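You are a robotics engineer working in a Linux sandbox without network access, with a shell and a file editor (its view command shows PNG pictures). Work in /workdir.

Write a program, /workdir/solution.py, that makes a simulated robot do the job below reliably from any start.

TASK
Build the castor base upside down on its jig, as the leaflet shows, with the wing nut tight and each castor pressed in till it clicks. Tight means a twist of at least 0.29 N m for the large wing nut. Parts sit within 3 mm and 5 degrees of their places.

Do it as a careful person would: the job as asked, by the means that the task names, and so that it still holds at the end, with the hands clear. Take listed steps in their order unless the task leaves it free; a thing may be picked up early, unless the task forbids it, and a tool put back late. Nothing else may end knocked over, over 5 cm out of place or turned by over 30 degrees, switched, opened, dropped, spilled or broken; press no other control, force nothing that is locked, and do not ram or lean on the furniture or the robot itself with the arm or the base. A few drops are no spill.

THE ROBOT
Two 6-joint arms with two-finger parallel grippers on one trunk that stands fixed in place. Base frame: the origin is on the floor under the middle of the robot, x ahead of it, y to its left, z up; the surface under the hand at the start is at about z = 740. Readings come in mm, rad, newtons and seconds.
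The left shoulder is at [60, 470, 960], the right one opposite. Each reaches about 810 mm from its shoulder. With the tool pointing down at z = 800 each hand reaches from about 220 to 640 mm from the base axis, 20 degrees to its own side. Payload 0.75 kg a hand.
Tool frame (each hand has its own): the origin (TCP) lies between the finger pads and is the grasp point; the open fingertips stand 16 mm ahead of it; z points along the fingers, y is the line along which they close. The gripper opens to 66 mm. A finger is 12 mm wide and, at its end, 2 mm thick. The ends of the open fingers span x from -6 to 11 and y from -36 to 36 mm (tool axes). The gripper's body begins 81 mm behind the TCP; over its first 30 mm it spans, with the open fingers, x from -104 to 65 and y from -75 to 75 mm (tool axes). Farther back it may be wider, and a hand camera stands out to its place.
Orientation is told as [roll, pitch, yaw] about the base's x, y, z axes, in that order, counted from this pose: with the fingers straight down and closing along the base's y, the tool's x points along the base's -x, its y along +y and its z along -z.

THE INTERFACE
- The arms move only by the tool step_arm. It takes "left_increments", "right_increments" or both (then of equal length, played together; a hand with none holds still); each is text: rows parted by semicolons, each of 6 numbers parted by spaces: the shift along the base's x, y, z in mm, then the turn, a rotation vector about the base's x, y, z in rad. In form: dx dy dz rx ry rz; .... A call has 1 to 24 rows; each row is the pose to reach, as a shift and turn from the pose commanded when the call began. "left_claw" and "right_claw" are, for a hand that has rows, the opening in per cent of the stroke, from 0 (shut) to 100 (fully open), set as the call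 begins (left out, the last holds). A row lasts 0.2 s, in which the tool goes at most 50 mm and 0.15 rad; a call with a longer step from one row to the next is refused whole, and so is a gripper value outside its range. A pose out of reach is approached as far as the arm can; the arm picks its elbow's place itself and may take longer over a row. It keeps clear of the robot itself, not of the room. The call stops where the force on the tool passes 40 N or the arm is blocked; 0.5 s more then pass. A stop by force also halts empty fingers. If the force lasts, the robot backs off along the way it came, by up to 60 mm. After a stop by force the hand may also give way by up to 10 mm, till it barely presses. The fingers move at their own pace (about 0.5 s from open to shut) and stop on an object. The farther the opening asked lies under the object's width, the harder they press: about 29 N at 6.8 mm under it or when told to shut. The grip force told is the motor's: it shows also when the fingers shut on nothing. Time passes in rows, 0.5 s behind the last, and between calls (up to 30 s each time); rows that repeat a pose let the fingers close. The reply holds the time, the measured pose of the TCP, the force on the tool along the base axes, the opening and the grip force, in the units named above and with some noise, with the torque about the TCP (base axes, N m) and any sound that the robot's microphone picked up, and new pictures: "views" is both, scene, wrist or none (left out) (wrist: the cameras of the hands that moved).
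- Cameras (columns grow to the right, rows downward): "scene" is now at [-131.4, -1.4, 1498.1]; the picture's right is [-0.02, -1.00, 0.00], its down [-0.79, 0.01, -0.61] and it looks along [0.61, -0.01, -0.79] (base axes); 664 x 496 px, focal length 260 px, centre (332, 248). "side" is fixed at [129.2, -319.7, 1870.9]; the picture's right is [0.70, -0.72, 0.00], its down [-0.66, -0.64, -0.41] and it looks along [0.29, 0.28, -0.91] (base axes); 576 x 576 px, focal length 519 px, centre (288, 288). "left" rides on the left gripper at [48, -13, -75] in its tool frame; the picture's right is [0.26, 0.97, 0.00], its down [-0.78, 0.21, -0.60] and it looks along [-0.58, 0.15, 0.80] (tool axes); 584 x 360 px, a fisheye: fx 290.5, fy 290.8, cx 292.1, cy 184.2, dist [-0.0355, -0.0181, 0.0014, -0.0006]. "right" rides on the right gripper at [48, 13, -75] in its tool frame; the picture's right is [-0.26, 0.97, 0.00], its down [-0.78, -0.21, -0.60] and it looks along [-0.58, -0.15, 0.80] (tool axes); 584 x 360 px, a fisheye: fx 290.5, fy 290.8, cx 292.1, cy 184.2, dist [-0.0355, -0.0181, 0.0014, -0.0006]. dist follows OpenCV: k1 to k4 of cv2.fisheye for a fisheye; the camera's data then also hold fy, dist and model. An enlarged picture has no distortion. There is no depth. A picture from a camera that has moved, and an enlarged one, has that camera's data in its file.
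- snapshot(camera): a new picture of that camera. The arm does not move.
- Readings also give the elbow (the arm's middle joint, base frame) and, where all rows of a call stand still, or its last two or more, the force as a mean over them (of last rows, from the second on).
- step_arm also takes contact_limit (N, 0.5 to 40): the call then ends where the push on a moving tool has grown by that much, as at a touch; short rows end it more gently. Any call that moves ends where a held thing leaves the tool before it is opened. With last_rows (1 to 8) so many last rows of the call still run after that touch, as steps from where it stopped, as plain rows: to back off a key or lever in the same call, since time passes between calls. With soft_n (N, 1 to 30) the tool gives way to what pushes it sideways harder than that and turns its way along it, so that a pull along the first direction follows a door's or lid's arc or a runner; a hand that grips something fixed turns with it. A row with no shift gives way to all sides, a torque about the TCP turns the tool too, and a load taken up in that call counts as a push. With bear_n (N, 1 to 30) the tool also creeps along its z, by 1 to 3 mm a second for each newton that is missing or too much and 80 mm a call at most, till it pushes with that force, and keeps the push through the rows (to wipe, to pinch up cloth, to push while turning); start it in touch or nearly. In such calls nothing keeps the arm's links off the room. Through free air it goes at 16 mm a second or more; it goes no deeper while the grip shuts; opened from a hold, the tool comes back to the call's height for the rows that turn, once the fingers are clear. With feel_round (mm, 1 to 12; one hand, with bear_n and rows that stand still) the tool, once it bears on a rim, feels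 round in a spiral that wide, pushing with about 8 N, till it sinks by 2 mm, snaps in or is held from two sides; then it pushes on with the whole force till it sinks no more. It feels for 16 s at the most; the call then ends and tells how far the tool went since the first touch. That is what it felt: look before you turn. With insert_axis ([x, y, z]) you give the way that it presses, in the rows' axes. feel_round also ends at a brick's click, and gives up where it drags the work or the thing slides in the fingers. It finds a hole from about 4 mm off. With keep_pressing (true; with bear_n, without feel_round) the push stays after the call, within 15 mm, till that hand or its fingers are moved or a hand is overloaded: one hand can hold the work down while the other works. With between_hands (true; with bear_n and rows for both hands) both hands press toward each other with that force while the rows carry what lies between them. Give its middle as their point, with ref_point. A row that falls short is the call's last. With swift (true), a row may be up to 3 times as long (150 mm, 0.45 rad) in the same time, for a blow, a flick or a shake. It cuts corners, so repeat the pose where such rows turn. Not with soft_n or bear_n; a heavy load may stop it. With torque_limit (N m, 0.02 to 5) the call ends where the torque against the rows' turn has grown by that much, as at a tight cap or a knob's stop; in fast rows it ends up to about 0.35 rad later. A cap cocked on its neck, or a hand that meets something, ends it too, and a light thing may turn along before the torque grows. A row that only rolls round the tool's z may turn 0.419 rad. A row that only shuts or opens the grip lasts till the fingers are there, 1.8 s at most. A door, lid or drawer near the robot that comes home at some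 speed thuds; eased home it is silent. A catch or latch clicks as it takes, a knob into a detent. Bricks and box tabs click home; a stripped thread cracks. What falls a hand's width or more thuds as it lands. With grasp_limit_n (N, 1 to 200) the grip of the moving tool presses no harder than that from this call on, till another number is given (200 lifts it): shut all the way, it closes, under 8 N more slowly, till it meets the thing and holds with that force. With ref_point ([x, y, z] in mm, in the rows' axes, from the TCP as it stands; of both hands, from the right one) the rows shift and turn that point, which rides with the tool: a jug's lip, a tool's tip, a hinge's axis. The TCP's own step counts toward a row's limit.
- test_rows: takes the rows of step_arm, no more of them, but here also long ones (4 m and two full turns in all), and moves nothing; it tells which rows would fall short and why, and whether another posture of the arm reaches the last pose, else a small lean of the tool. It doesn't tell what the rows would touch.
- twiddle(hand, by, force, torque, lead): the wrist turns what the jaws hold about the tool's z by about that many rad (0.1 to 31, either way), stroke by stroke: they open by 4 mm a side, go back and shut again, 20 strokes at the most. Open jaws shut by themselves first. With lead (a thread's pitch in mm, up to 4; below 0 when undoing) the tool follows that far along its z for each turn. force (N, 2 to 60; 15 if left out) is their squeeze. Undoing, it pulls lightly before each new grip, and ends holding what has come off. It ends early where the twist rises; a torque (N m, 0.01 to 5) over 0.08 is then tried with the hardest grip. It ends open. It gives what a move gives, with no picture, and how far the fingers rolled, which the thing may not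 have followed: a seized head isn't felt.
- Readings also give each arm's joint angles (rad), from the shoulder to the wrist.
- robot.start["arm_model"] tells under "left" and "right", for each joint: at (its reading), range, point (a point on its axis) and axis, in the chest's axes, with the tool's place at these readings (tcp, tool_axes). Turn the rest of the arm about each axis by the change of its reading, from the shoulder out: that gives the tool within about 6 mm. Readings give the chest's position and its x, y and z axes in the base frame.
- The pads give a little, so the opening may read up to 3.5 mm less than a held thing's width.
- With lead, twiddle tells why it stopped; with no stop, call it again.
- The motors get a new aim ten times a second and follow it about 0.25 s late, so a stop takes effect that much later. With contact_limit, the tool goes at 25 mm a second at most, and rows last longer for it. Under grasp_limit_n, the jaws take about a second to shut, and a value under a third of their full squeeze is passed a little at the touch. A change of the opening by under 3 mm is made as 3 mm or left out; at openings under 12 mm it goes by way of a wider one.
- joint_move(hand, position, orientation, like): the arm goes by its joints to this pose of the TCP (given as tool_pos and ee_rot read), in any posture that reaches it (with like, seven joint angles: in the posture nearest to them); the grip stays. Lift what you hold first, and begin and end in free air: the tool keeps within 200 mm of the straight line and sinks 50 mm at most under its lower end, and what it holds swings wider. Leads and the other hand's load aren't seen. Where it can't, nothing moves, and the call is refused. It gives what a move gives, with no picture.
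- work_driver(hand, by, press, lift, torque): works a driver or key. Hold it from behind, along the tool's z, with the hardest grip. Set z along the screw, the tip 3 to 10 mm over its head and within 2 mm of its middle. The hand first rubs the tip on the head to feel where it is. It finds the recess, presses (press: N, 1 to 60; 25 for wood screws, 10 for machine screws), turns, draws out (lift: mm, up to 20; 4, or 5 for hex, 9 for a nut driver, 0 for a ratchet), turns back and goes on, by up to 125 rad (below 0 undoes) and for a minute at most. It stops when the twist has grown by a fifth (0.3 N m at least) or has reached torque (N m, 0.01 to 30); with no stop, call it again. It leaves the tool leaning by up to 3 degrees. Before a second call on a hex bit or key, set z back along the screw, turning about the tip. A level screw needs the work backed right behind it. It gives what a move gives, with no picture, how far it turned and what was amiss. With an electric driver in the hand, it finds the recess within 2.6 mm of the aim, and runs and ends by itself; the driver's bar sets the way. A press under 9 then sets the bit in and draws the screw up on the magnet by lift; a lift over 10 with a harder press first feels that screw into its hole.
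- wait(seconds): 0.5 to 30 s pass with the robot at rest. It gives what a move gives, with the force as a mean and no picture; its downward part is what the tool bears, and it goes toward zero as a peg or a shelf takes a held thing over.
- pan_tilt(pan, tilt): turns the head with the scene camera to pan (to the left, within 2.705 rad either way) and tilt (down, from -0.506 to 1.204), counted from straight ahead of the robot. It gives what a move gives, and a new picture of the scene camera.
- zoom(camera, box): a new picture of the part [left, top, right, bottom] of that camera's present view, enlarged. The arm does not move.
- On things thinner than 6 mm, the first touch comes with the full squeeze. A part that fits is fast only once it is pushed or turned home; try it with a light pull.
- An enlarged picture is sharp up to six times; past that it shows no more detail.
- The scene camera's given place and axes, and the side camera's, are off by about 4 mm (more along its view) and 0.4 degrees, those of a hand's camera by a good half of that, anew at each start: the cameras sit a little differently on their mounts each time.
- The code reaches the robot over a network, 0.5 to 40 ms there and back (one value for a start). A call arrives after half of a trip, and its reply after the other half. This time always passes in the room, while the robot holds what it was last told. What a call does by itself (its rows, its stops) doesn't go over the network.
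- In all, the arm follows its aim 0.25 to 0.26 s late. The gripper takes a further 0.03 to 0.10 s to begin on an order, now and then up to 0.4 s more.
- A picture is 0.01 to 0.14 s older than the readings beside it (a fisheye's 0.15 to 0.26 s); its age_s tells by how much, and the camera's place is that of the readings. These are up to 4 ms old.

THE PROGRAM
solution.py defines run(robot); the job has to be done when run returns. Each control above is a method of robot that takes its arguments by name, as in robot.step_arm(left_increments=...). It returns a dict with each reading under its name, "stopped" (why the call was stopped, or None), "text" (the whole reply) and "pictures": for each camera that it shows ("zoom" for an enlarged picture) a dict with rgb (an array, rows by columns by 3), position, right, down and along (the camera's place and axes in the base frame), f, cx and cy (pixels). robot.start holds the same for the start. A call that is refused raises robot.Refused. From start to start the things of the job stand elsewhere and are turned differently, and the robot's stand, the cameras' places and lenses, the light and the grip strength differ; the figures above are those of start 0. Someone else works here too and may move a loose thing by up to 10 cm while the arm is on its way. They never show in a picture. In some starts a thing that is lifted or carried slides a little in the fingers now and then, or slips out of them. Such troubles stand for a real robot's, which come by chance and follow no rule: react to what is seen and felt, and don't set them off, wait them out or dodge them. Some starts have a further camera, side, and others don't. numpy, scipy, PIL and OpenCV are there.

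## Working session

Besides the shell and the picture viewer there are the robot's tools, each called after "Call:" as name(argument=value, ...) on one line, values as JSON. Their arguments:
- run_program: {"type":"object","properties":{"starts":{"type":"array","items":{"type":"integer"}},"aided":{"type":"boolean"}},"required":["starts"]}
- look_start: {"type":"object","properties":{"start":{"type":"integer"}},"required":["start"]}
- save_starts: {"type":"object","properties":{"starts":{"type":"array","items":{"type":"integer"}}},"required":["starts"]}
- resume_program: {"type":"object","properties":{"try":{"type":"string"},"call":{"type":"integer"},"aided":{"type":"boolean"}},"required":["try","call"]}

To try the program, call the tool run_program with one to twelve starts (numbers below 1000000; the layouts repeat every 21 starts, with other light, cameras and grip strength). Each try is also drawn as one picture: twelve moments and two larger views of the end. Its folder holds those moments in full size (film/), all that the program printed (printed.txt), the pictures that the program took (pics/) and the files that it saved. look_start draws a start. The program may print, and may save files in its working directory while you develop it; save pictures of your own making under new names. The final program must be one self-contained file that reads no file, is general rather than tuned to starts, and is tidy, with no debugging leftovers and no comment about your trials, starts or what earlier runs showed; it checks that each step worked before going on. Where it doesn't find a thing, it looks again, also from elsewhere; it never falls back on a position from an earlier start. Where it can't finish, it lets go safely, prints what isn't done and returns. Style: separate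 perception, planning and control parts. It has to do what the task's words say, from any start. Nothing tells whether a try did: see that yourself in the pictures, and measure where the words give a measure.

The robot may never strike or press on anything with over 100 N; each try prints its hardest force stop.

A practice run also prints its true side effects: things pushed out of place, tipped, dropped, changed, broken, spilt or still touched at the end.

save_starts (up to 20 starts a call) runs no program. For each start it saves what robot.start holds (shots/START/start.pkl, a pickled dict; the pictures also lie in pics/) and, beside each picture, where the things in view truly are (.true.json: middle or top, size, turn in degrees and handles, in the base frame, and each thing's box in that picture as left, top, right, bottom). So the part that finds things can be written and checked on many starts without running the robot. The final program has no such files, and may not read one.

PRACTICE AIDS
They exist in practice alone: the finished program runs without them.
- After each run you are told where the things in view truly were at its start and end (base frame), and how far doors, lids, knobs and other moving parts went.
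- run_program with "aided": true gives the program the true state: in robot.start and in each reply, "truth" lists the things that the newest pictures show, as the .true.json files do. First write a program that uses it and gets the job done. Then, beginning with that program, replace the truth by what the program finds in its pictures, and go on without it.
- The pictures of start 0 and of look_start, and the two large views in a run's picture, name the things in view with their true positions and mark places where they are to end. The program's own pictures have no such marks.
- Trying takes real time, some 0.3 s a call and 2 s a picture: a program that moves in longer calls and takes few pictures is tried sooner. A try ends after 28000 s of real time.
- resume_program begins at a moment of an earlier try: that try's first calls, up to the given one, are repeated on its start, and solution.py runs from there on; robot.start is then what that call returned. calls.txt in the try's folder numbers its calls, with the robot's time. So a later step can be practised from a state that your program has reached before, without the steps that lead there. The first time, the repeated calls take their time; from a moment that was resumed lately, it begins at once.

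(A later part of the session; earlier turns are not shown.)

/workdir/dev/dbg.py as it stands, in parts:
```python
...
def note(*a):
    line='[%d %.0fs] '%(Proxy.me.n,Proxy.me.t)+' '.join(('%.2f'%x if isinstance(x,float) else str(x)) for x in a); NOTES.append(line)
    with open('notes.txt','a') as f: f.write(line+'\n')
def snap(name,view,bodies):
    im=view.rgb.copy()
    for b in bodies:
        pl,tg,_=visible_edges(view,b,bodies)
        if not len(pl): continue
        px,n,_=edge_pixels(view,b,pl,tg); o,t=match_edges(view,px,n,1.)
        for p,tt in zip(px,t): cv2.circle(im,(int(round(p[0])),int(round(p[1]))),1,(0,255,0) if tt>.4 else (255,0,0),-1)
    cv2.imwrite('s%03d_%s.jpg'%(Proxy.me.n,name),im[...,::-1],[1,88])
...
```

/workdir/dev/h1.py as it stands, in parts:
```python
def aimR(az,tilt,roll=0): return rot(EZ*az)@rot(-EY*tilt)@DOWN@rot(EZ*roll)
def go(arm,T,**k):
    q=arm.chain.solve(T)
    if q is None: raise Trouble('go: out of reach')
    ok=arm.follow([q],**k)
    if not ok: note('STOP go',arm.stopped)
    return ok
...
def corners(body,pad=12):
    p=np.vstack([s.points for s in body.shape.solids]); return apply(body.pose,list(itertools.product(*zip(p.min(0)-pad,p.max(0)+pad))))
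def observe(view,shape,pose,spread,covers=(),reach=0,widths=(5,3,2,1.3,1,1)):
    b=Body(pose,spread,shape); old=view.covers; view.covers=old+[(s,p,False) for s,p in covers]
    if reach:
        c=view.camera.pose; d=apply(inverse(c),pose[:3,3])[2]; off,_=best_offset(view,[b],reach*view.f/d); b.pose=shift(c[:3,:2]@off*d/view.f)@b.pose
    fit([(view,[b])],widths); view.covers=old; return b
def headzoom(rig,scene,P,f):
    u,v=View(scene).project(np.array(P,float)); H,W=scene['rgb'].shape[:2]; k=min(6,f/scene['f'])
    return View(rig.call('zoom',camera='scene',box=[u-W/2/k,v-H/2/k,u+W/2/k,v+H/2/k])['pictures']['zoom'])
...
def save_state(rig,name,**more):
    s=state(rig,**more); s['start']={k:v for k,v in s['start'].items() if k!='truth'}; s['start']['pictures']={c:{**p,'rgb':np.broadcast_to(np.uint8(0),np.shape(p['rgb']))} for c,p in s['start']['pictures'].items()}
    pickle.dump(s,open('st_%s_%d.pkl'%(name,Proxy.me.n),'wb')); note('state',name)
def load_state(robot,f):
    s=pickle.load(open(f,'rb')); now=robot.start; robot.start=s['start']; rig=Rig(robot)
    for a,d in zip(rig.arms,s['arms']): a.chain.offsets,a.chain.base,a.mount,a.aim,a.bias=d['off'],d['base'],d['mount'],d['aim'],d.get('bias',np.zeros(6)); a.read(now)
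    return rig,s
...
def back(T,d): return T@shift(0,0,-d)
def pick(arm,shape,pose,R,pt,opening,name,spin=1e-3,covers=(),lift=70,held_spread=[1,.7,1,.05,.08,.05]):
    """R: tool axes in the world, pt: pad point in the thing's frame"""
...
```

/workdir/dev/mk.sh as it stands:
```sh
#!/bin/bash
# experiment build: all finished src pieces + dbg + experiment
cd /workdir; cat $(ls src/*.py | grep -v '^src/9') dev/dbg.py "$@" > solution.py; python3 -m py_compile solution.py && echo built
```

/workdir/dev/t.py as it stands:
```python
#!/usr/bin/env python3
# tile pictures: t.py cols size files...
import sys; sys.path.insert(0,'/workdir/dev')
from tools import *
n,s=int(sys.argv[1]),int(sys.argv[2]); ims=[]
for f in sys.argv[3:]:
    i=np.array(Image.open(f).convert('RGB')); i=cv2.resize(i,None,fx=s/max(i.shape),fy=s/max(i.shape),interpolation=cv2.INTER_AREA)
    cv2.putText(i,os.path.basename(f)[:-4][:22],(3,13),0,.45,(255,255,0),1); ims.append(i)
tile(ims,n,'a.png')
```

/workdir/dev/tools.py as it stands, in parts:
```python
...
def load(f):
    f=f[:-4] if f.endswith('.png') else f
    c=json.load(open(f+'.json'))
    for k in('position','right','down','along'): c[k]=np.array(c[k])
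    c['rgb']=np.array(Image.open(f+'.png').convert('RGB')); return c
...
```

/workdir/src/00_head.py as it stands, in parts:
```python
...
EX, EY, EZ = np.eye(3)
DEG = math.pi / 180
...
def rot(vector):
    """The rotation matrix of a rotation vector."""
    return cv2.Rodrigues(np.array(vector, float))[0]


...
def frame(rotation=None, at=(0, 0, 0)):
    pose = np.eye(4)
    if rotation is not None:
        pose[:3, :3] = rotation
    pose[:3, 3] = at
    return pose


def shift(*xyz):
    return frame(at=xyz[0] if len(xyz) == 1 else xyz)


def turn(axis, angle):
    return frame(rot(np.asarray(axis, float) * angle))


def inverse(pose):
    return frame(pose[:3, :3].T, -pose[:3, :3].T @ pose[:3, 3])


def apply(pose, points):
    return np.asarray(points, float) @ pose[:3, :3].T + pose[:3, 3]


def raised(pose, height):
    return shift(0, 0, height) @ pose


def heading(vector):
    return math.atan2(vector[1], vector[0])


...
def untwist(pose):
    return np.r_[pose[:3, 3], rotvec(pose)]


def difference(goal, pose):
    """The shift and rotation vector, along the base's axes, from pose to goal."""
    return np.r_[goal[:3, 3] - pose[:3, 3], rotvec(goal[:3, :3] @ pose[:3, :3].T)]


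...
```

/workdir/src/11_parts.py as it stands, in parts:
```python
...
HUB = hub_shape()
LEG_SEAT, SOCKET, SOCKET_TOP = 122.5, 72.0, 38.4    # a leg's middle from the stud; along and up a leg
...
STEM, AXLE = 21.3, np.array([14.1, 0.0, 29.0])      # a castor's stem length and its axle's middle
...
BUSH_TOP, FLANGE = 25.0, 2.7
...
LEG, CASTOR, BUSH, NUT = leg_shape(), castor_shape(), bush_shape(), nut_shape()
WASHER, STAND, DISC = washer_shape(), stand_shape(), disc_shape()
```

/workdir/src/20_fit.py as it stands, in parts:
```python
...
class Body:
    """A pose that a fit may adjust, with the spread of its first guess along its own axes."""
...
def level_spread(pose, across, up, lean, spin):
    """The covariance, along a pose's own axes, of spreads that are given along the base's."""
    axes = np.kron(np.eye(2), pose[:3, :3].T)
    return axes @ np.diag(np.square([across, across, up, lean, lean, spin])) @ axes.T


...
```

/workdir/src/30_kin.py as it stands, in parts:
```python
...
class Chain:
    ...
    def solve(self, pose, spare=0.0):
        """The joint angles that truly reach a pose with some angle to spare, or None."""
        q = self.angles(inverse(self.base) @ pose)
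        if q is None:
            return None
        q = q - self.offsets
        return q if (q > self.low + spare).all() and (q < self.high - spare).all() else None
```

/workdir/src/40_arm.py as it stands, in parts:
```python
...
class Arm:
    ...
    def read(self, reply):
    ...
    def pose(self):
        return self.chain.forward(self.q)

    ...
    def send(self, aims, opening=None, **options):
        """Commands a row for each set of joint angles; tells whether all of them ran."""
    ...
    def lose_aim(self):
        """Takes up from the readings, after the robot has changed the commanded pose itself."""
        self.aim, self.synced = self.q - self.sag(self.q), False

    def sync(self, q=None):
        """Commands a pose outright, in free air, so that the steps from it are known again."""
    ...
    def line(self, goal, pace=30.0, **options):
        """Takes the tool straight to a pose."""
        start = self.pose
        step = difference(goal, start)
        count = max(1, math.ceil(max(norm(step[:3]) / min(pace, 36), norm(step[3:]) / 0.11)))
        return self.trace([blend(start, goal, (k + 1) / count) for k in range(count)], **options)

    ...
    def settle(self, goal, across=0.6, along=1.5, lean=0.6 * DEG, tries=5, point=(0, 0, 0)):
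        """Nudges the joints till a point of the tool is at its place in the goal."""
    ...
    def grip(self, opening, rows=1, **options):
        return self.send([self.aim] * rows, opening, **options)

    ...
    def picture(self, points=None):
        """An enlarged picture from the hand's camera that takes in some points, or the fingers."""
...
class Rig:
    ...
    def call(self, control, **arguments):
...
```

View /workdir/viz/a.png

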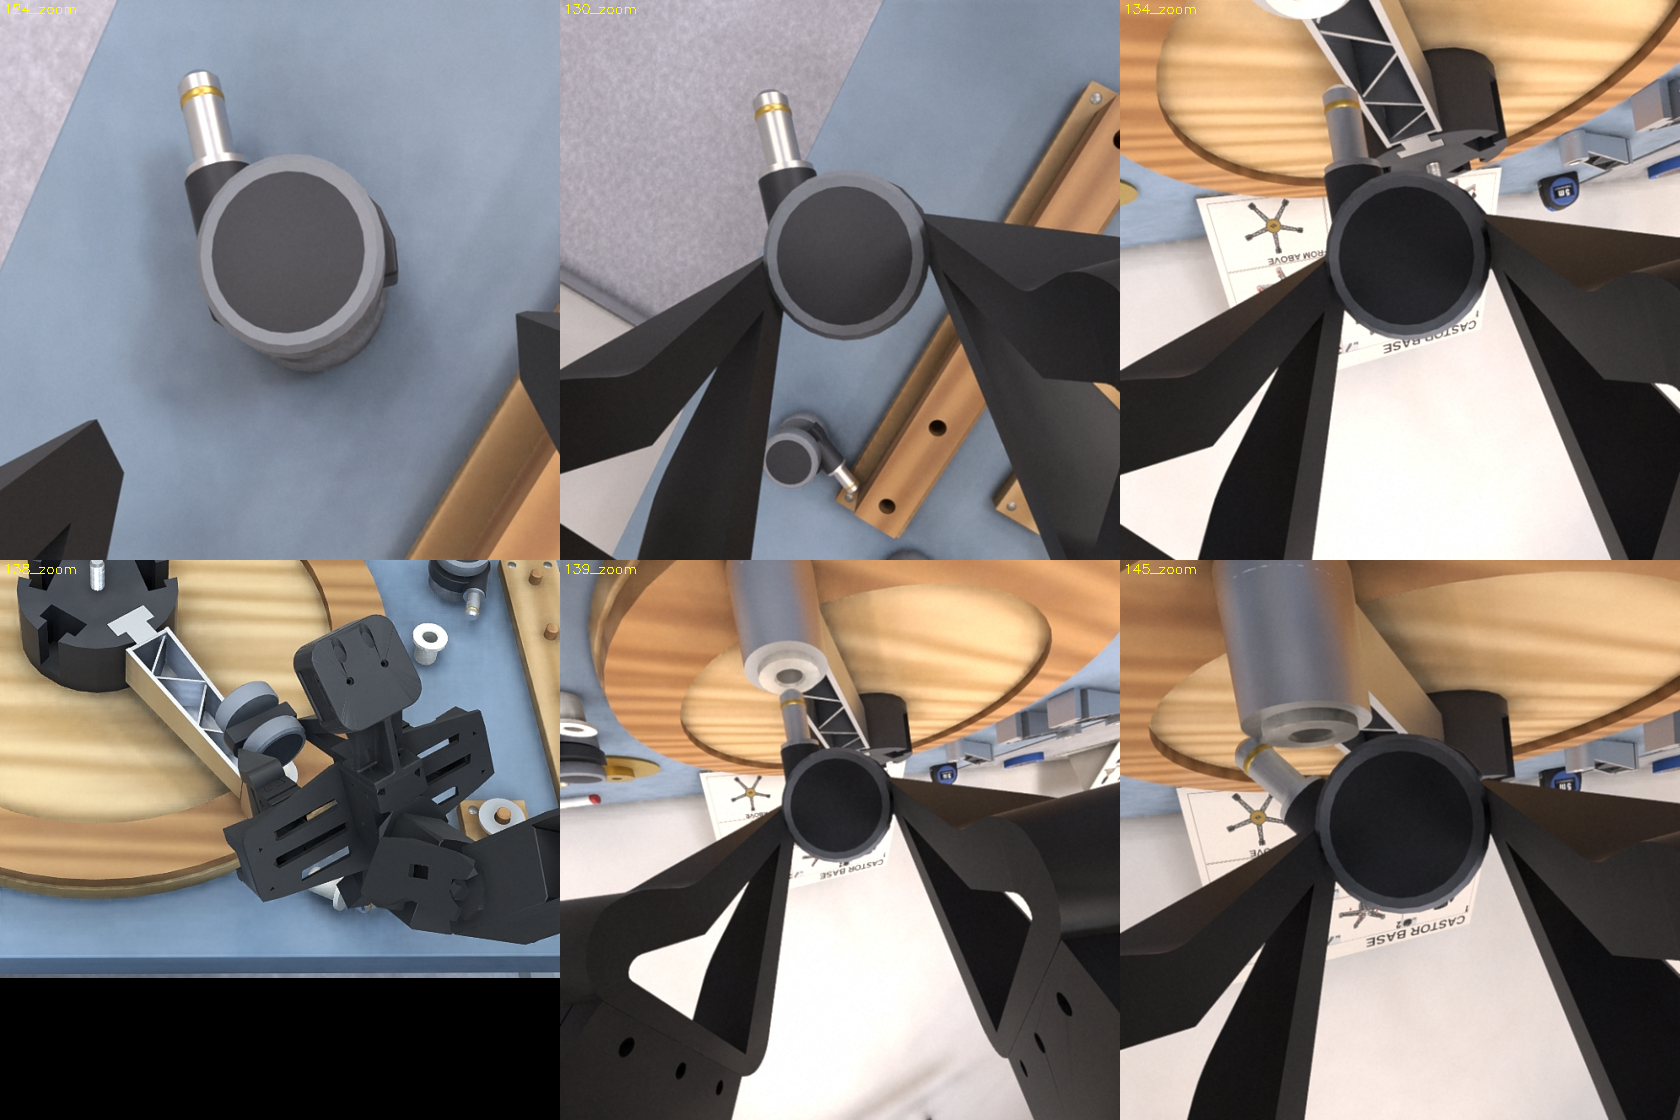

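```bash
cd /workdir; cat > dev/e_9.py <<'EOF'
def snd(rig): return [l for l in rig.text.split('\n') if not l.startswith(('left_','right_','t:','chest','head'))]
def main(robot):
    rig,s=load_state(robot,'/workdir/runs/015_start0/st_bush_39.pkl'); L,R=rig.arms; H=s['hub']; leg=s['leg']; sock=leg@shift(SOCKET,0,SOCKET_TOP+FLANGE); R.sync()
    scene=rig.call('pan_tilt',pan=0,tilt=.85)['pictures']['scene']; TIP=np.array([3.8,0,16.2])
    C=pickle.load(open('/workdir/dev/castor0.pkl','rb')); z=C[:3,2]; A=aimR(heading(-z),35*DEG,math.pi); R.line(raised(R.pose,80))
    up=np.sign(C[2,1]); held=pick(R,CASTOR,C,A,AXLE+[0,0,-2],64,'castor',spin=.1,lift=140,held_spread=[1,1,1,.05,.08,.05])
    best=None
    for a in np.arange(24)*15*DEG:
        G=frame(rot(EZ*a),sock[:3,3])@inverse(held); q=R.chain.solve(G,.15); q2=R.chain.solve(raised(G,70),.1)
        if q is not None and q2 is not None:
            c=G[:3,2]@leg[:3,0]
            if best is None or c<best[0]: best=(c,a,q)
    note(best)
    goal=lambda z:frame(rot(EZ*best[1]),sock[:3,3]+[0,0,z])@inverse(held)
    def look(name):
        nonlocal held,leg,sock
        v=R.picture(np.vstack([corners(Body(R.pose@held,None,CASTOR),3),corners(Body(sock,None,WASHER),15)]))
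        c=observe(v,CASTOR,R.pose@held,[1,1,1,.03,.05,.03],covers=[(LEG,leg),(BUSH,raised(sock,-25))]); note(name,c.support,untwist(inverse(held)@inverse(R.pose)@c.pose)*U); held=inverse(R.pose)@c.pose
        l=observe(v,LEG,leg,level_spread(leg,2,1,.004,.02),covers=[(BUSH,raised(sock,-25)),(CASTOR,c.pose)]); note(' leg',l.support,difference(l.pose,leg)*U,np.sqrt(np.diag(l.covariance))*U); leg=l.pose; sock=leg@shift(SOCKET,0,SOCKET_TOP+FLANGE)
        b=observe(v,BUSH,raised(sock,-25),level_spread(sock,1,1,.004,.001),covers=[(LEG,leg),(CASTOR,c.pose)],widths=(2,1.3,1,1)); snap(name,v,[c,l,b]); note(' bush',b.support,untwist(inverse(sock)@b.pose)*U,'tip',apply(inverse(sock)@c.pose,[0,0,-STEM]))
    go(R,goal(130)); R.line(goal(40)); look('c_h2'); pt=apply(held,[0,0,-STEM])
    R.line(goal(STEM+6),pace=10); R.settle(goal(STEM+4),.6,2,.7*DEG,point=pt); note('at',untwist(inverse(sock)@R.pose@held)*U,R.force); look('hover'); R.settle(goal(STEM+3),.5,2,.7*DEG,point=pt)
    save_state(rig,'hover',hub=H,leg=leg,held=held,a=best[1])
    for z in(STEM-4,STEM-11,2,-5,-12):
        R.line(goal(z),pace=4,free=False); note('down',z,R.stopped,untwist(inverse(sock)@R.pose@held)*U,R.force,snd(rig)); look('d%d'%z)
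    R.line(R.pose,free=False); C=R.pose@held; R.grip(62,2); R.line(back(R.pose,50)); R.line(raised(R.pose,70)); headzoom(rig,scene,sock[:3,3],1560)
    save_state(rig,'stands',hub=H,leg=leg,castor=C)
EOF
dev/mk.sh dev/h1.py dev/e_9.py
```

```text
built
```

Call:
resume_program(try="015_start0", call=95)

```text
start 0: the program ran to its end; ended at 171 s after 34 calls; force stops 0; side effects: none; picture: runs/017_start0/film.png
truly, at the start (base frame, mm): stool leg middle [405.0, 237.0, 760.0], turned 5.0 degrees; castor bush middle [279.0, -311.0, 752.0], turned 180.0 degrees; stool leg middle [338.0, 379.0, 760.0], turned -111.0 degrees; castor bush middle [358.0, -165.0, 752.0], turned -89.0 degrees; stool leg middle [452.0, 390.0, 760.0], turned 89.0 degrees; castor bush middle [290.0, -134.0, 750.0], turned -36.0 degrees; stool leg middle [514.0, 373.0, 760.0], turned 90.0 degrees; castor bush middle [597.0, -15.0, 764.0], turned 129.0 degrees; stool leg middle [646.0, 360.0, 760.0], turned -109.0 degrees; castor bush middle [484.0, -227.0, 752.0], turned 160.0 degrees; clamp disc middle [670.0, -269.0, 748.0], turned -97.0 degrees; clamp washer middle [330.0, -250.0, 763.0], turned -90.0 degrees; stool castor middle [293.0, -167.0, 761.0], turned 28.0 degrees; stool castor middle [663.0, -341.0, 761.0], turned -1.0 degrees; stool castor middle [448.0, -515.0, 761.0], turned 132.0 degrees; stool castor middle [536.0, -255.0, 761.0], turned 74.0 degrees
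truly, at the end (base frame, mm): stool leg middle [401.0, -55.0, 782.0], turned -145.0 degrees; stool leg middle [338.0, 379.0, 760.0], turned -111.0 degrees; castor bush middle [342.0, -97.0, 790.0], turned -93.0 degrees; stool leg middle [452.0, 390.0, 760.0], turned 89.0 degrees; castor bush middle [290.0, -134.0, 750.0], turned -36.0 degrees; stool leg middle [514.0, 373.0, 760.0], turned 90.0 degrees; castor bush middle [597.0, -15.0, 764.0], turned 129.0 degrees; stool leg middle [646.0, 360.0, 760.0], turned -109.0 degrees; castor bush middle [484.0, -227.0, 752.0], turned 160.0 degrees; clamp disc middle [670.0, -269.0, 748.0], turned -97.0 degrees; clamp washer middle [330.0, -250.0, 763.0], turned -90.0 degrees; stool castor middle [293.0, -167.0, 761.0], turned 28.0 degrees; stool castor middle [663.0, -341.0, 761.0], turned -1.0 degrees; stool castor middle [335.0, -85.0, 810.0], turned 119.0 degrees; stool castor middle [536.0, -255.0, 761.0], turned 74.0 degrees; stool castor middle [615.0, -467.0, 761.0], turned -21.0 degrees
```

```bash
cd /workdir; R=runs/017_start0; cat $R/notes.txt; python3 dev/t.py 4 420 $R/s0*.jpg $(ls $R/pics/*zoom.png | tail -1)
```

```text
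[6 142s] castor 0.67 345 [-1.89 -1.47  1.38  0.2  -0.05  0.15]
[8 145s] miss [ 0.18 -0.31  0.25  0.26 -0.11 -0.23]
[8 145s] miss [ 0.18 -0.31  0.25  0.26 -0.11 -0.23] [-0.4  0.   1.2]
[9 146s] grip 44.20 29.40 [ 0.38 -0.11  0.35  0.26 -0.11 -0.24]
[10 149s] lift 44.20 [ 1.  -0.2 -1.9]
[11 149s] castor_held 0.78 242 [ 0.03 -0.18 -0.11  0.07  0.35  0.34] [0.05 0.09 0.06 0.19 0.15 0.3 ]
[11 149s] (np.float64(-0.8066745312256686), np.float64(2.0943951023931953), array([ 1.16,  0.41,  2.2 , -2.01,  0.62,  2.58]))
[14 155s] c_h2 0.76 [ 0.05 -0.11 -0.07  0.08  0.07  0.25]
[14 155s]  leg 0.80 [ 0.45 -0.05 -0.77 -0.19 -0.09 -0.51] [0.35 0.1  0.25 0.15 0.16 0.07]
[14 155s]  bush 0.70 [ -0.15  -0.52 -24.41  -0.05   0.06  -0.  ] tip [-0.35  1.53 19.61]
[16 157s] at [ -0.47   0.28  26.78  -0.02  -0.44 -95.28] [ 0.  -0.7  2.1]
[17 157s] hover 0.76 [-0.05  0.06 -0.   -0.06 -0.16 -0.41]
[17 157s]  leg 0.78 [ 0.16  0.14  0.22 -0.03 -0.08  0.17] [0.28 0.1  0.25 0.14 0.16 0.08]
[17 157s]  bush 0.70 [  0.51  -0.79 -24.12  -0.01   0.1   -0.  ] tip [-0.17  0.02  5.31]
[19 159s] state hover
[20 160s] down 17.30 False [  0.22   2.3   15.36  -0.06  -0.33 -96.13] [ 0.8 -0.8  1. ] ["right joints allow a turn about the tool's z of: [0.524, -5.585]", 'stops so far: 1, the hardest at 44 N']
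[21 160s] d17 0.76 [ 0.02 -0.08 -0.09 -0.02  0.16  0.35]
[21 160s]  leg 0.77 [-0.06 -1.06  0.32  0.06 -0.06  0.71] [0.24 0.09 0.23 0.13 0.14 0.08]
[21 160s]  bush 0.68 [  0.62  -0.29 -24.44  -0.     0.03  -0.  ] tip [-0.51  0.53 -6.24]
[22 161s] down 10.30 False [  0.72   0.39   7.81   0.21  -0.65 -96.38] [0.4 0.3 0.8] ["right joints allow a turn about the tool's z of: [0.524, -2.443]", 'stops so far: 1, the hardest at 44 N']
[23 161s] d10 0.77 [-0.01  0.01  0.01  0.02  0.03  0.04]
[23 161s]  leg 0.75 [ 0.06  0.04  0.05  0.06  0.01 -0.12] [0.22 0.09 0.24 0.13 0.14 0.09]
[23 161s]  bush 0.69 [  1.05  -0.02 -24.54  -0.02   0.04  -0.  ] tip [  0.99   0.42 -13.49]
[24 163s] down 2 False [ -1.9    0.28   2.42  -0.29  -0.55 -96.75] [-0.6 -2.2  2. ] ["right joints allow a turn about the tool's z of: [0.349, -5.585]", 'stops so far: 1, the hardest at 44 N']
[25 163s] d2 0.75 [-0.07 -0.    0.04  0.02  0.1  -0.02]
[25 163s]  leg 0.73 [ 0.62  0.23  0.   -0.07  0.1  -0.1 ] [0.18 0.11 0.26 0.13 0.15 0.09]
[25 163s]  bush 0.68 [  0.04  -0.09 -24.67  -0.03  -0.    -0.  ] tip [ -1.15   0.14 -18.99]
[26 164s] down -5 False [ -2.61  -0.32   0.89  -0.57   0.82 -96.06] [-5.1 -3.4 12.3] ["right joints allow a turn about the tool's z of: [0.349, -2.094]", 'stops so far: 1, the hardest at 44 N']
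[27 164s] d-5 0.78 [-0.05  0.78  0.07  1.57 -0.05 -0.27]
[27 164s]  leg 0.73 [ 0.02  0.5  -0.34 -0.02  0.07 -0.19] [0.17 0.1  0.26 0.13 0.14 0.09]
[27 164s]  bush 0.69 [ -0.18  -0.17 -24.73  -0.04  -0.03  -0.  ] tip [ -1.24   0.25 -20.09]
[28 166s] down -12 False [ -3.51   0.27  -0.47  -0.83   1.57 -95.71] [-8.9 -9.7 18.6] ["right joints allow a turn about the tool's z of: [0.349, -1.92]", 'heard: snap', 'stops so far: 1, the hardest at 44 N']
[29 166s] d-12 0.74 [-0.33  2.48  0.81  4.2  -0.21 -1.41]
[29 166s]  leg 0.72 [ 0.15 -0.09  0.15 -0.09 -0.1  -0.03] [0.16 0.1  0.23 0.12 0.13 0.08]
[29 166s]  bush 0.68 [  0.15   0.26 -25.03  -0.05  -0.05   0.  ] tip [  0.07   0.21 -21.11]
[34 171s] state stands
```

View /workdir/viz/a.png

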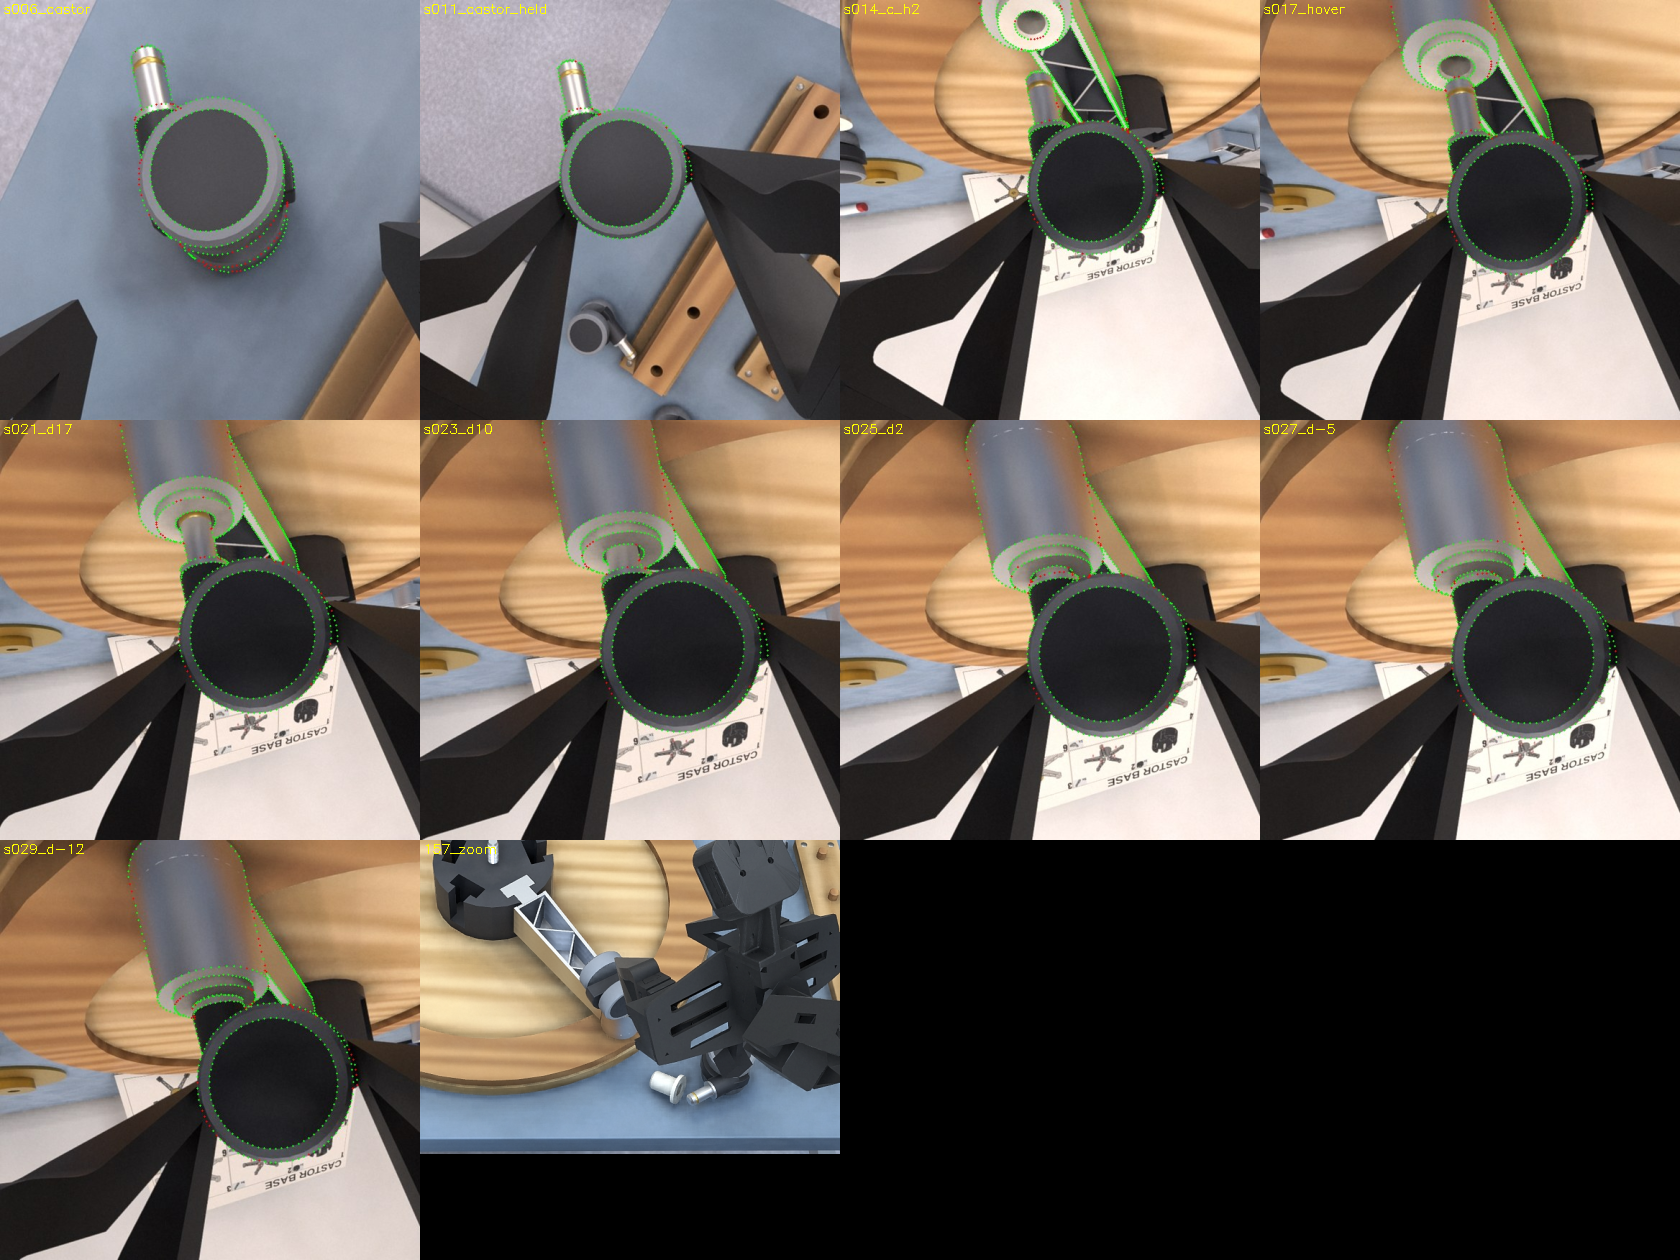

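```bash
cd /workdir
python3 - <<'EOF'
import pickle
L=pickle.load(open('/workdir/runs/017_start0/log.pkl','rb'))
r=[l for l in L if l.get('n')==28][0]['reply']; print(r.keys()); print(r['text'])
EOF
cat > dev/e_10.py <<'EOF'
def main(robot):
    rig,s=load_state(robot,'/workdir/runs/011_start0/st_nuton_43.pkl'); L,R=rig.arms; H=s['hub']; R.lose_aim(); R.line(raised(R.pose,30)); R.sync()
    az=heading(H[:3,3]-R.chain.shoulder); c=H[:3,3]; t=21*DEG
    N=H@shift(0,0,87.5)@turn(EZ,-101*DEG)
    def tip(roll,z): A=aimR(az,t,roll); return frame(A,c+[0,0,z+5]-aimR(az,t)@[0,0,16.2-5/math.cos(t)])
    def look(name):
        nonlocal N,H
        v=R.picture(corners(Body(raised(H,62),None,DISC),20))
        d=observe(v,DISC,raised(H,62),level_spread(H,2,1,.004,.001),covers=[(NUT,N)],widths=(8,5,3,2,1.3,1,1)); o=shift(d.pose[:3,3]-raised(H,62)[:3,3])
        h=observe(v,HUB,o@H,level_spread(H,.5,.5,.004,.3),covers=[(DISC,d.pose),(NUT,N)],widths=(12,8,5,3,2,1.3,1,1)); H=inverse(o)@h.pose; H[:3,3]=c
        best=max((observe(v,NUT,o@N@turn(EZ,a),level_spread(N,.5,2,.01,.2),widths=(8,5,3,2,1.3,1,1)) for a in np.arange(8)*math.pi/8),key=lambda b:b.support); N=inverse(o)@best.pose; snap(name,v,[h,d,best])
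        note(name,best.support,d.support,o[:3,3],'nut on disc',(inverse(d.pose)@best.pose)[:3,3],'lean',N[:2,2]*57,'yaw',heading(N[:,0])/DEG%180,'hub',heading(H[:,0])/DEG,h.support)
    def roll(to,opening=None,**k):
        d=to-R.aim[5]; n=max(1,math.ceil(abs(d)/.4)); aims=[R.aim]*(3 if opening else 0)+[R.aim+np.r_[0,0,0,0,0,d*(i+1)/n] for i in range(n)]; return R.send(aims,opening,**k)
    R.line(tip(0,115),opening=66); look('first'); z=N[2,3]-740; R.line(tip(0,z+8),pace=8); R.settle(tip(0,z+8),1,1.5,1*DEG,point=[0,0,12]); note(R.q,difference(tip(0,z+8),R.pose)*U); P=R.pose
    for k in range(12):
        rs=np.arange(-2.6,.55,.02); r0=rs[np.argmin([abs(aimR(az,t,r)[:,1]@N[:3,0]) for r in rs])] if k==0 else r0
        roll(r0); 
        roll(r0+math.pi+.95,34); note('roll',r0,R.stopped,R.opening,(R.aim[5]-R.q[5])/DEG,R.pose[:3,3]-P[:3,3],R.force,R.torque@R.pose[:3,2],[l for l in rig.text.split('\n') if 'heard' in l])
        if k<2: R.picture(corners(Body(raised(H,80),None,NUT)))
        if R.stopped: R.sync()
        roll(R.aim[5]-.3); note('back',R.stopped); roll(0,66); look('n%d'%k)
        if k%4==3: z=N[2,3]-740; R.line(tip(0,max(91,z+8)),pace=8); R.settle(tip(0,max(91,z+8)),1,1.5,1*DEG,point=[0,0,12]); P=R.pose
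        if k>6: save_state(rig,'fork',hub=H,nut=N,r0=r0)
EOF
dev/mk.sh dev/h1.py dev/e_10.py
```

```text
dict_keys(['stopped', 'text', 't', 'left_tool_pos', 'left_ee_rot', 'left_ft_force', 'left_mean force', 'left_torque', 'left_grip_width', 'left_finger_force', 'left_joint angles', 'left_elbow', 'right_tool_pos', 'right_ee_rot', 'right_ft_force', 'right_mean force', 'right_torque', 'right_grip_width', 'right_finger_force', 'right_joint angles', 'right_elbow', "right joints allow a turn about the tool's z of", 'chest position', 'chest axes', 'head pan, tilt', 'heard', 'stops so far', 'pictures'])
t: 166.2
left_tool_pos: [333.5, 547.0, 1082.4]
left_ee_rot: [-0.033, -0.026, 0.328]
left_ft_force: [0.4, -0.5, 0.2]
left_mean force: [0.25, 0.14, -0.07]
left_torque: [0.03, 0.03, -0.01]
left_grip_width: 0.0
left_finger_force: 21.2
left_joint angles: [-0.297, -0.265, 0.0, 1.78, 0.033, 1.6, 0.03]
left_elbow: [40.2, 463.9, 1265.0]
right_tool_pos: [338.4, -93.8, 839.2]
right_ee_rot: [0.049, -1.022, 0.415]
right_ft_force: [-8.9, -9.7, 18.6]
right_mean force: [-8.09, -9.71, 18.98]
right_torque: [-0.27, -0.06, -0.08]
right_grip_width: 44.5
right_finger_force: 28.8
right_joint angles: [1.171, 0.436, 0.0, 2.204, -2.101, 0.689, 2.663]
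right_elbow: [130.0, -303.9, 1207.0]
right joints allow a turn about the tool's z of: [0.349, -1.92]
chest position: [-0.5, -0.3, 960.1]
chest axes: [[1.0, 0.0, 0.0004], [0.0, 1.0, 0.0002], [-0.0004, -0.0002, 1.0]]
head pan, tilt: [0.0, 0.852]
heard: snap
stops so far: 1, the hardest at 44 N
built
```

Call:
resume_program(try="011_start0", call=133)

```text
start 0: the program ran to its end; ended at 313 s after 101 calls; force stops 3, the hardest at 48 N; side effects: none; picture: runs/018_start0/film.png
truly, at the start (base frame, mm): stool leg middle [405.0, 237.0, 760.0], turned 5.0 degrees; castor bush middle [279.0, -311.0, 752.0], turned 180.0 degrees; stool leg middle [338.0, 379.0, 760.0], turned -111.0 degrees; castor bush middle [358.0, -165.0, 752.0], turned -89.0 degrees; stool leg middle [452.0, 390.0, 760.0], turned 89.0 degrees; castor bush middle [290.0, -134.0, 750.0], turned -36.0 degrees; stool leg middle [514.0, 373.0, 760.0], turned 90.0 degrees; castor bush middle [597.0, -15.0, 764.0], turned 129.0 degrees; stool leg middle [646.0, 360.0, 760.0], turned -109.0 degrees; castor bush middle [484.0, -227.0, 752.0], turned 160.0 degrees; clamp disc middle [670.0, -269.0, 748.0], turned -97.0 degrees; clamp washer middle [330.0, -250.0, 763.0], turned -90.0 degrees; stool castor middle [293.0, -167.0, 761.0], turned 28.0 degrees; stool castor middle [663.0, -341.0, 761.0], turned -1.0 degrees; stool castor middle [448.0, -515.0, 761.0], turned 132.0 degrees; stool castor middle [536.0, -255.0, 761.0], turned 74.0 degrees
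truly, at the end (base frame, mm): stool leg middle [410.0, 98.0, 782.0], turned 138.0 degrees; castor bush middle [279.0, -311.0, 752.0], turned 180.0 degrees; stool leg middle [338.0, 379.0, 760.0], turned -111.0 degrees; castor bush middle [358.0, -165.0, 752.0], turned -89.0 degrees; stool leg middle [452.0, 390.0, 760.0], turned 89.0 degrees; castor bush middle [290.0, -134.0, 750.0], turned -36.0 degrees; stool leg middle [514.0, 373.0, 760.0], turned 90.0 degrees; castor bush middle [597.0, -15.0, 764.0], turned 129.0 degrees; stool leg middle [646.0, 360.0, 760.0], turned -109.0 degrees; castor bush middle [484.0, -227.0, 752.0], turned 160.0 degrees; clamp disc middle [501.0, 15.0, 810.0], turned -76.0 degrees; clamp washer middle [501.0, 15.0, 819.0], turned 179.0 degrees; stool castor middle [293.0, -167.0, 761.0], turned 28.0 degrees; stool castor middle [669.0, -364.0, 761.0], turned -1.0 degrees; stool castor middle [448.0, -515.0, 761.0], turned 132.0 degrees; stool castor middle [536.0, -255.0, 761.0], turned 74.0 degrees
```

```bash
cd /workdir; R=runs/018_start0; cat $R/notes.txt; cat $R/printed.txt; python3 dev/t.py 5 330 $R/s0*.jpg $(ls $R/pics/*zoom.png | tail -15 | sed -n '2p;4p')
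```

```text
[4 172s] first 0.73 0.69 [1.49 0.68 1.44] nut on disc [-0.27 -0.04 25.37] lean [0.2 0.4] yaw 80.24 hub 0.70 0.76
[7 175s] [0.82 0.99 0.71 0.03 1.1  0.03] [-0.03 -0.42 -0.17  0.3  -0.4   0.02]
[9 179s] roll -0.60 out of reach 33.30 -0.19 [-17.62  22.87   3.93] [ 9.  18.4  3.6] -0.32 []
[12 181s] back False
[14 184s] n0 0.43 0.33 [ 3.26 -1.59  3.34] nut on disc [-0.65 -0.21 23.1 ] lean [0.34 0.38] yaw 66.23 hub 3.95 0.42
[16 188s] roll -0.60 out of reach 34.40 -0.19 [-18.15  23.15   3.7 ] [1.9 2.9 1.8] -0.13 []
[19 190s] back False
[21 192s] n1 0.64 0.63 [1.28 1.27 1.86] nut on disc [-0.41 -0.47 24.72] lean [0.18 0.31] yaw 41.78 hub -1.74 0.69
[23 197s] roll -0.60 out of reach 33.90 -0.19 [-41.65  14.19  -7.69] [1.9 4.2 1. ] -0.02 []
[25 198s] back False
[27 201s] n2 0.44 0.70 [2.75 1.86 1.05] nut on disc [-0.21 -0.78 24.99] lean [ 0.32 -0.1 ] yaw 17.78 hub 0.43 0.71
[29 205s] roll -0.60 out of reach 33.90 -0.19 [-44.8   15.94  -6.31] [-3.6 -4.1 -0.2] 0.02 []
[31 207s] back False
[33 210s] n3 0.66 0.60 [2.3  5.16 2.4 ] nut on disc [-0.06 -0.51 24.5 ] lean [-0.3   0.08] yaw 161.25 hub 3.43 0.70
[41 221s] roll -0.60 out of reach 33.90 -6.15 [ 20.92 -17.96   5.14] [-1.  -0.7 -1.9] -0.02 []
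[43 222s] back False
[45 225s] n4 0.56 0.13 [ 0.78 -2.6  -0.62] nut on disc [ 0.11 -0.69 25.09] lean [-0.35  0.09] yaw 135.44 hub 0.58 0.40
[47 229s] roll -0.60 out of reach 33.90 -6.15 [ 81.84 -62.97  16.26] [ 7.9  6.  -1.4] 0.01 []
[49 231s] back False
[51 234s] n5 0.00 0.00 [0. 0. 0.] nut on disc [ 0.14 -1.02 25.08] lean [-0.35  0.09] yaw 135.44 hub -27.09 0.28
[53 238s] roll -0.60 out of reach 33.90 -6.15 [ 138.89 -116.61   28.96] [ 9.9  4.5 -1.7] 0.04 []
[55 240s] back False
[57 243s] n6 0.00 0.00 [0. 0. 0.] nut on disc [ 0.24 -1.1  25.08] lean [-0.35  0.09] yaw 135.44 hub -21.29 0.74
[59 247s] roll -0.60 out of reach 33.90 -6.15 [ 188.76 -176.21   42.19] [ 8.9  4.3 -1.5] -0.07 []
[61 249s] back False
[63 252s] n7 0.00 0.00 [0. 0. 0.] nut on disc [ 0.17 -1.   25.08] lean [-0.35  0.09] yaw 135.44 hub -21.29 0.00
[70 266s] state fork
[72 270s] roll -0.60 stopped in row 8 (right hand): the held thing left the tool; the commanded pose is now the measured one 33.90 -6.49 [ -4.82  -1.39 -14.21] [-4.1 -4.2 -0.2] 0.01 []
[74 271s] back False
[76 273s] n8 0.76 0.52 [-0.88 -3.66 -0.91] nut on disc [-1.71 -0.67 24.59] lean [-0.72  0.73] yaw 10.69 hub -13.37 0.71
[76 273s] state fork
[78 278s] roll -0.60 out of reach 33.90 -6.49 [ 59.65 -44.93   1.87] [ 7.8  6.1 -1.5] -0.00 []
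[80 279s] back False
[82 282s] n9 0.00 0.78 [-0.33 -3.54 -0.74] nut on disc [-1.43 -0.55 24.61] lean [-0.72  0.73] yaw 10.69 hub -5.06 0.81
[82 282s] state fork
[84 286s] roll -0.60 out of reach 33.90 -6.49 [121.42 -95.14  20.68] [ 7.6  5.1 -1.9] -0.08 []
[86 288s] back False
[88 291s] n10 0.00 0.00 [0. 0. 0.] nut on disc [-1.7  -0.03 24.6 ] lean [-0.72  0.73] yaw 10.69 hub -29.09 0.22
[88 291s] state fork
[90 295s] roll -0.60 out of reach 33.90 -6.49 [ 176.38 -153.11   40.48] [ 8.   4.8 -2.4] -0.03 []
[92 297s] back False
[94 300s] n11 0.00 0.00 [0. 0. 0.] nut on disc [-1.73 -0.93 24.58] lean [-0.72  0.73] yaw 10.69 hub -29.09 0.00
[101 313s] state fork
```

View /workdir/viz/a.png

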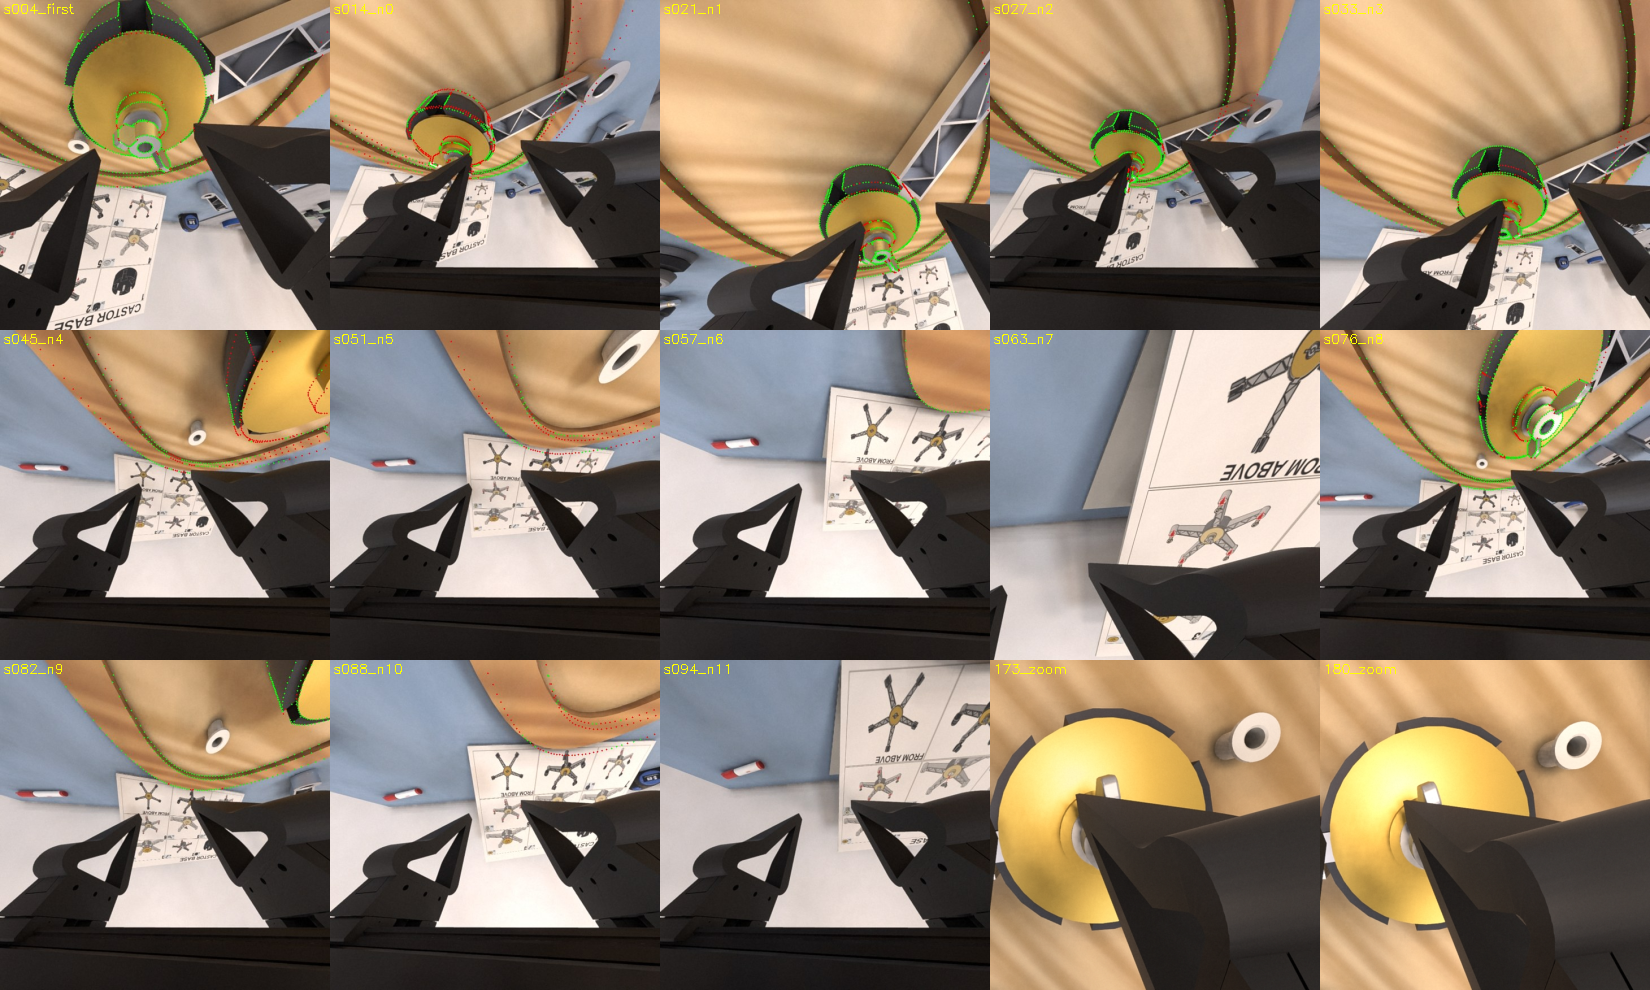

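```bash
cd /workdir; python3 - <<'EOF'
s=open('dev/e_10.py').read()
s=s.replace("rs=np.arange(-2.6,.55,.02); r0=rs[np.argmin([abs(aimR(az,t,r)[:,1]@N[:3,0]) for r in rs])] if k==0 else r0","rs=np.arange(-2.9,.3,.02); r0=rs[np.argmin([abs(aimR(az,t,r)[:,1]@N[:3,0]) for r in rs])]")
s=s.replace("roll(r0+math.pi+.95,34)","roll(2.95,34)").replace("if R.stopped: R.sync()","if R.stopped: return")
open('dev/e_10.py','w').write(s)
EOF
dev/mk.sh dev/h1.py dev/e_10.py
```

```text
built
```

Call:
resume_program(try="011_start0", call=133)

```text
start 0: the program ran to its end; ended at 295 s after 82 calls; force stops 0; side effects: sb nut is still touched; picture: runs/019_start0/film.png
truly, at the start (base frame, mm): stool leg middle [405.0, 237.0, 760.0], turned 5.0 degrees; castor bush middle [279.0, -311.0, 752.0], turned 180.0 degrees; stool leg middle [338.0, 379.0, 760.0], turned -111.0 degrees; castor bush middle [358.0, -165.0, 752.0], turned -89.0 degrees; stool leg middle [452.0, 390.0, 760.0], turned 89.0 degrees; castor bush middle [290.0, -134.0, 750.0], turned -36.0 degrees; stool leg middle [514.0, 373.0, 760.0], turned 90.0 degrees; castor bush middle [597.0, -15.0, 764.0], turned 129.0 degrees; stool leg middle [646.0, 360.0, 760.0], turned -109.0 degrees; castor bush middle [484.0, -227.0, 752.0], turned 160.0 degrees; clamp disc middle [670.0, -269.0, 748.0], turned -97.0 degrees; clamp washer middle [330.0, -250.0, 763.0], turned -90.0 degrees; stool castor middle [293.0, -167.0, 761.0], turned 28.0 degrees; stool castor middle [663.0, -341.0, 761.0], turned -1.0 degrees; stool castor middle [448.0, -515.0, 761.0], turned 132.0 degrees; stool castor middle [536.0, -255.0, 761.0], turned 74.0 degrees
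truly, at the end (base frame, mm): stool leg middle [593.0, 95.0, 782.0], turned 41.0 degrees; castor bush middle [279.0, -311.0, 752.0], turned 180.0 degrees; stool leg middle [338.0, 379.0, 760.0], turned -111.0 degrees; castor bush middle [358.0, -165.0, 752.0], turned -89.0 degrees; stool leg middle [452.0, 390.0, 760.0], turned 89.0 degrees; castor bush middle [290.0, -134.0, 750.0], turned -36.0 degrees; stool leg middle [514.0, 373.0, 760.0], turned 90.0 degrees; castor bush middle [597.0, -15.0, 764.0], turned 129.0 degrees; stool leg middle [646.0, 360.0, 760.0], turned -109.0 degrees; castor bush middle [484.0, -227.0, 752.0], turned 160.0 degrees; clamp disc middle [501.0, 14.0, 810.0], turned -170.0 degrees; clamp washer middle [501.0, 14.0, 819.0], turned 85.0 degrees; stool castor middle [293.0, -167.0, 761.0], turned 28.0 degrees; stool castor middle [669.0, -364.0, 761.0], turned -1.0 degrees; stool castor middle [448.0, -515.0, 761.0], turned 132.0 degrees; stool castor middle [536.0, -255.0, 761.0], turned 74.0 degrees
```

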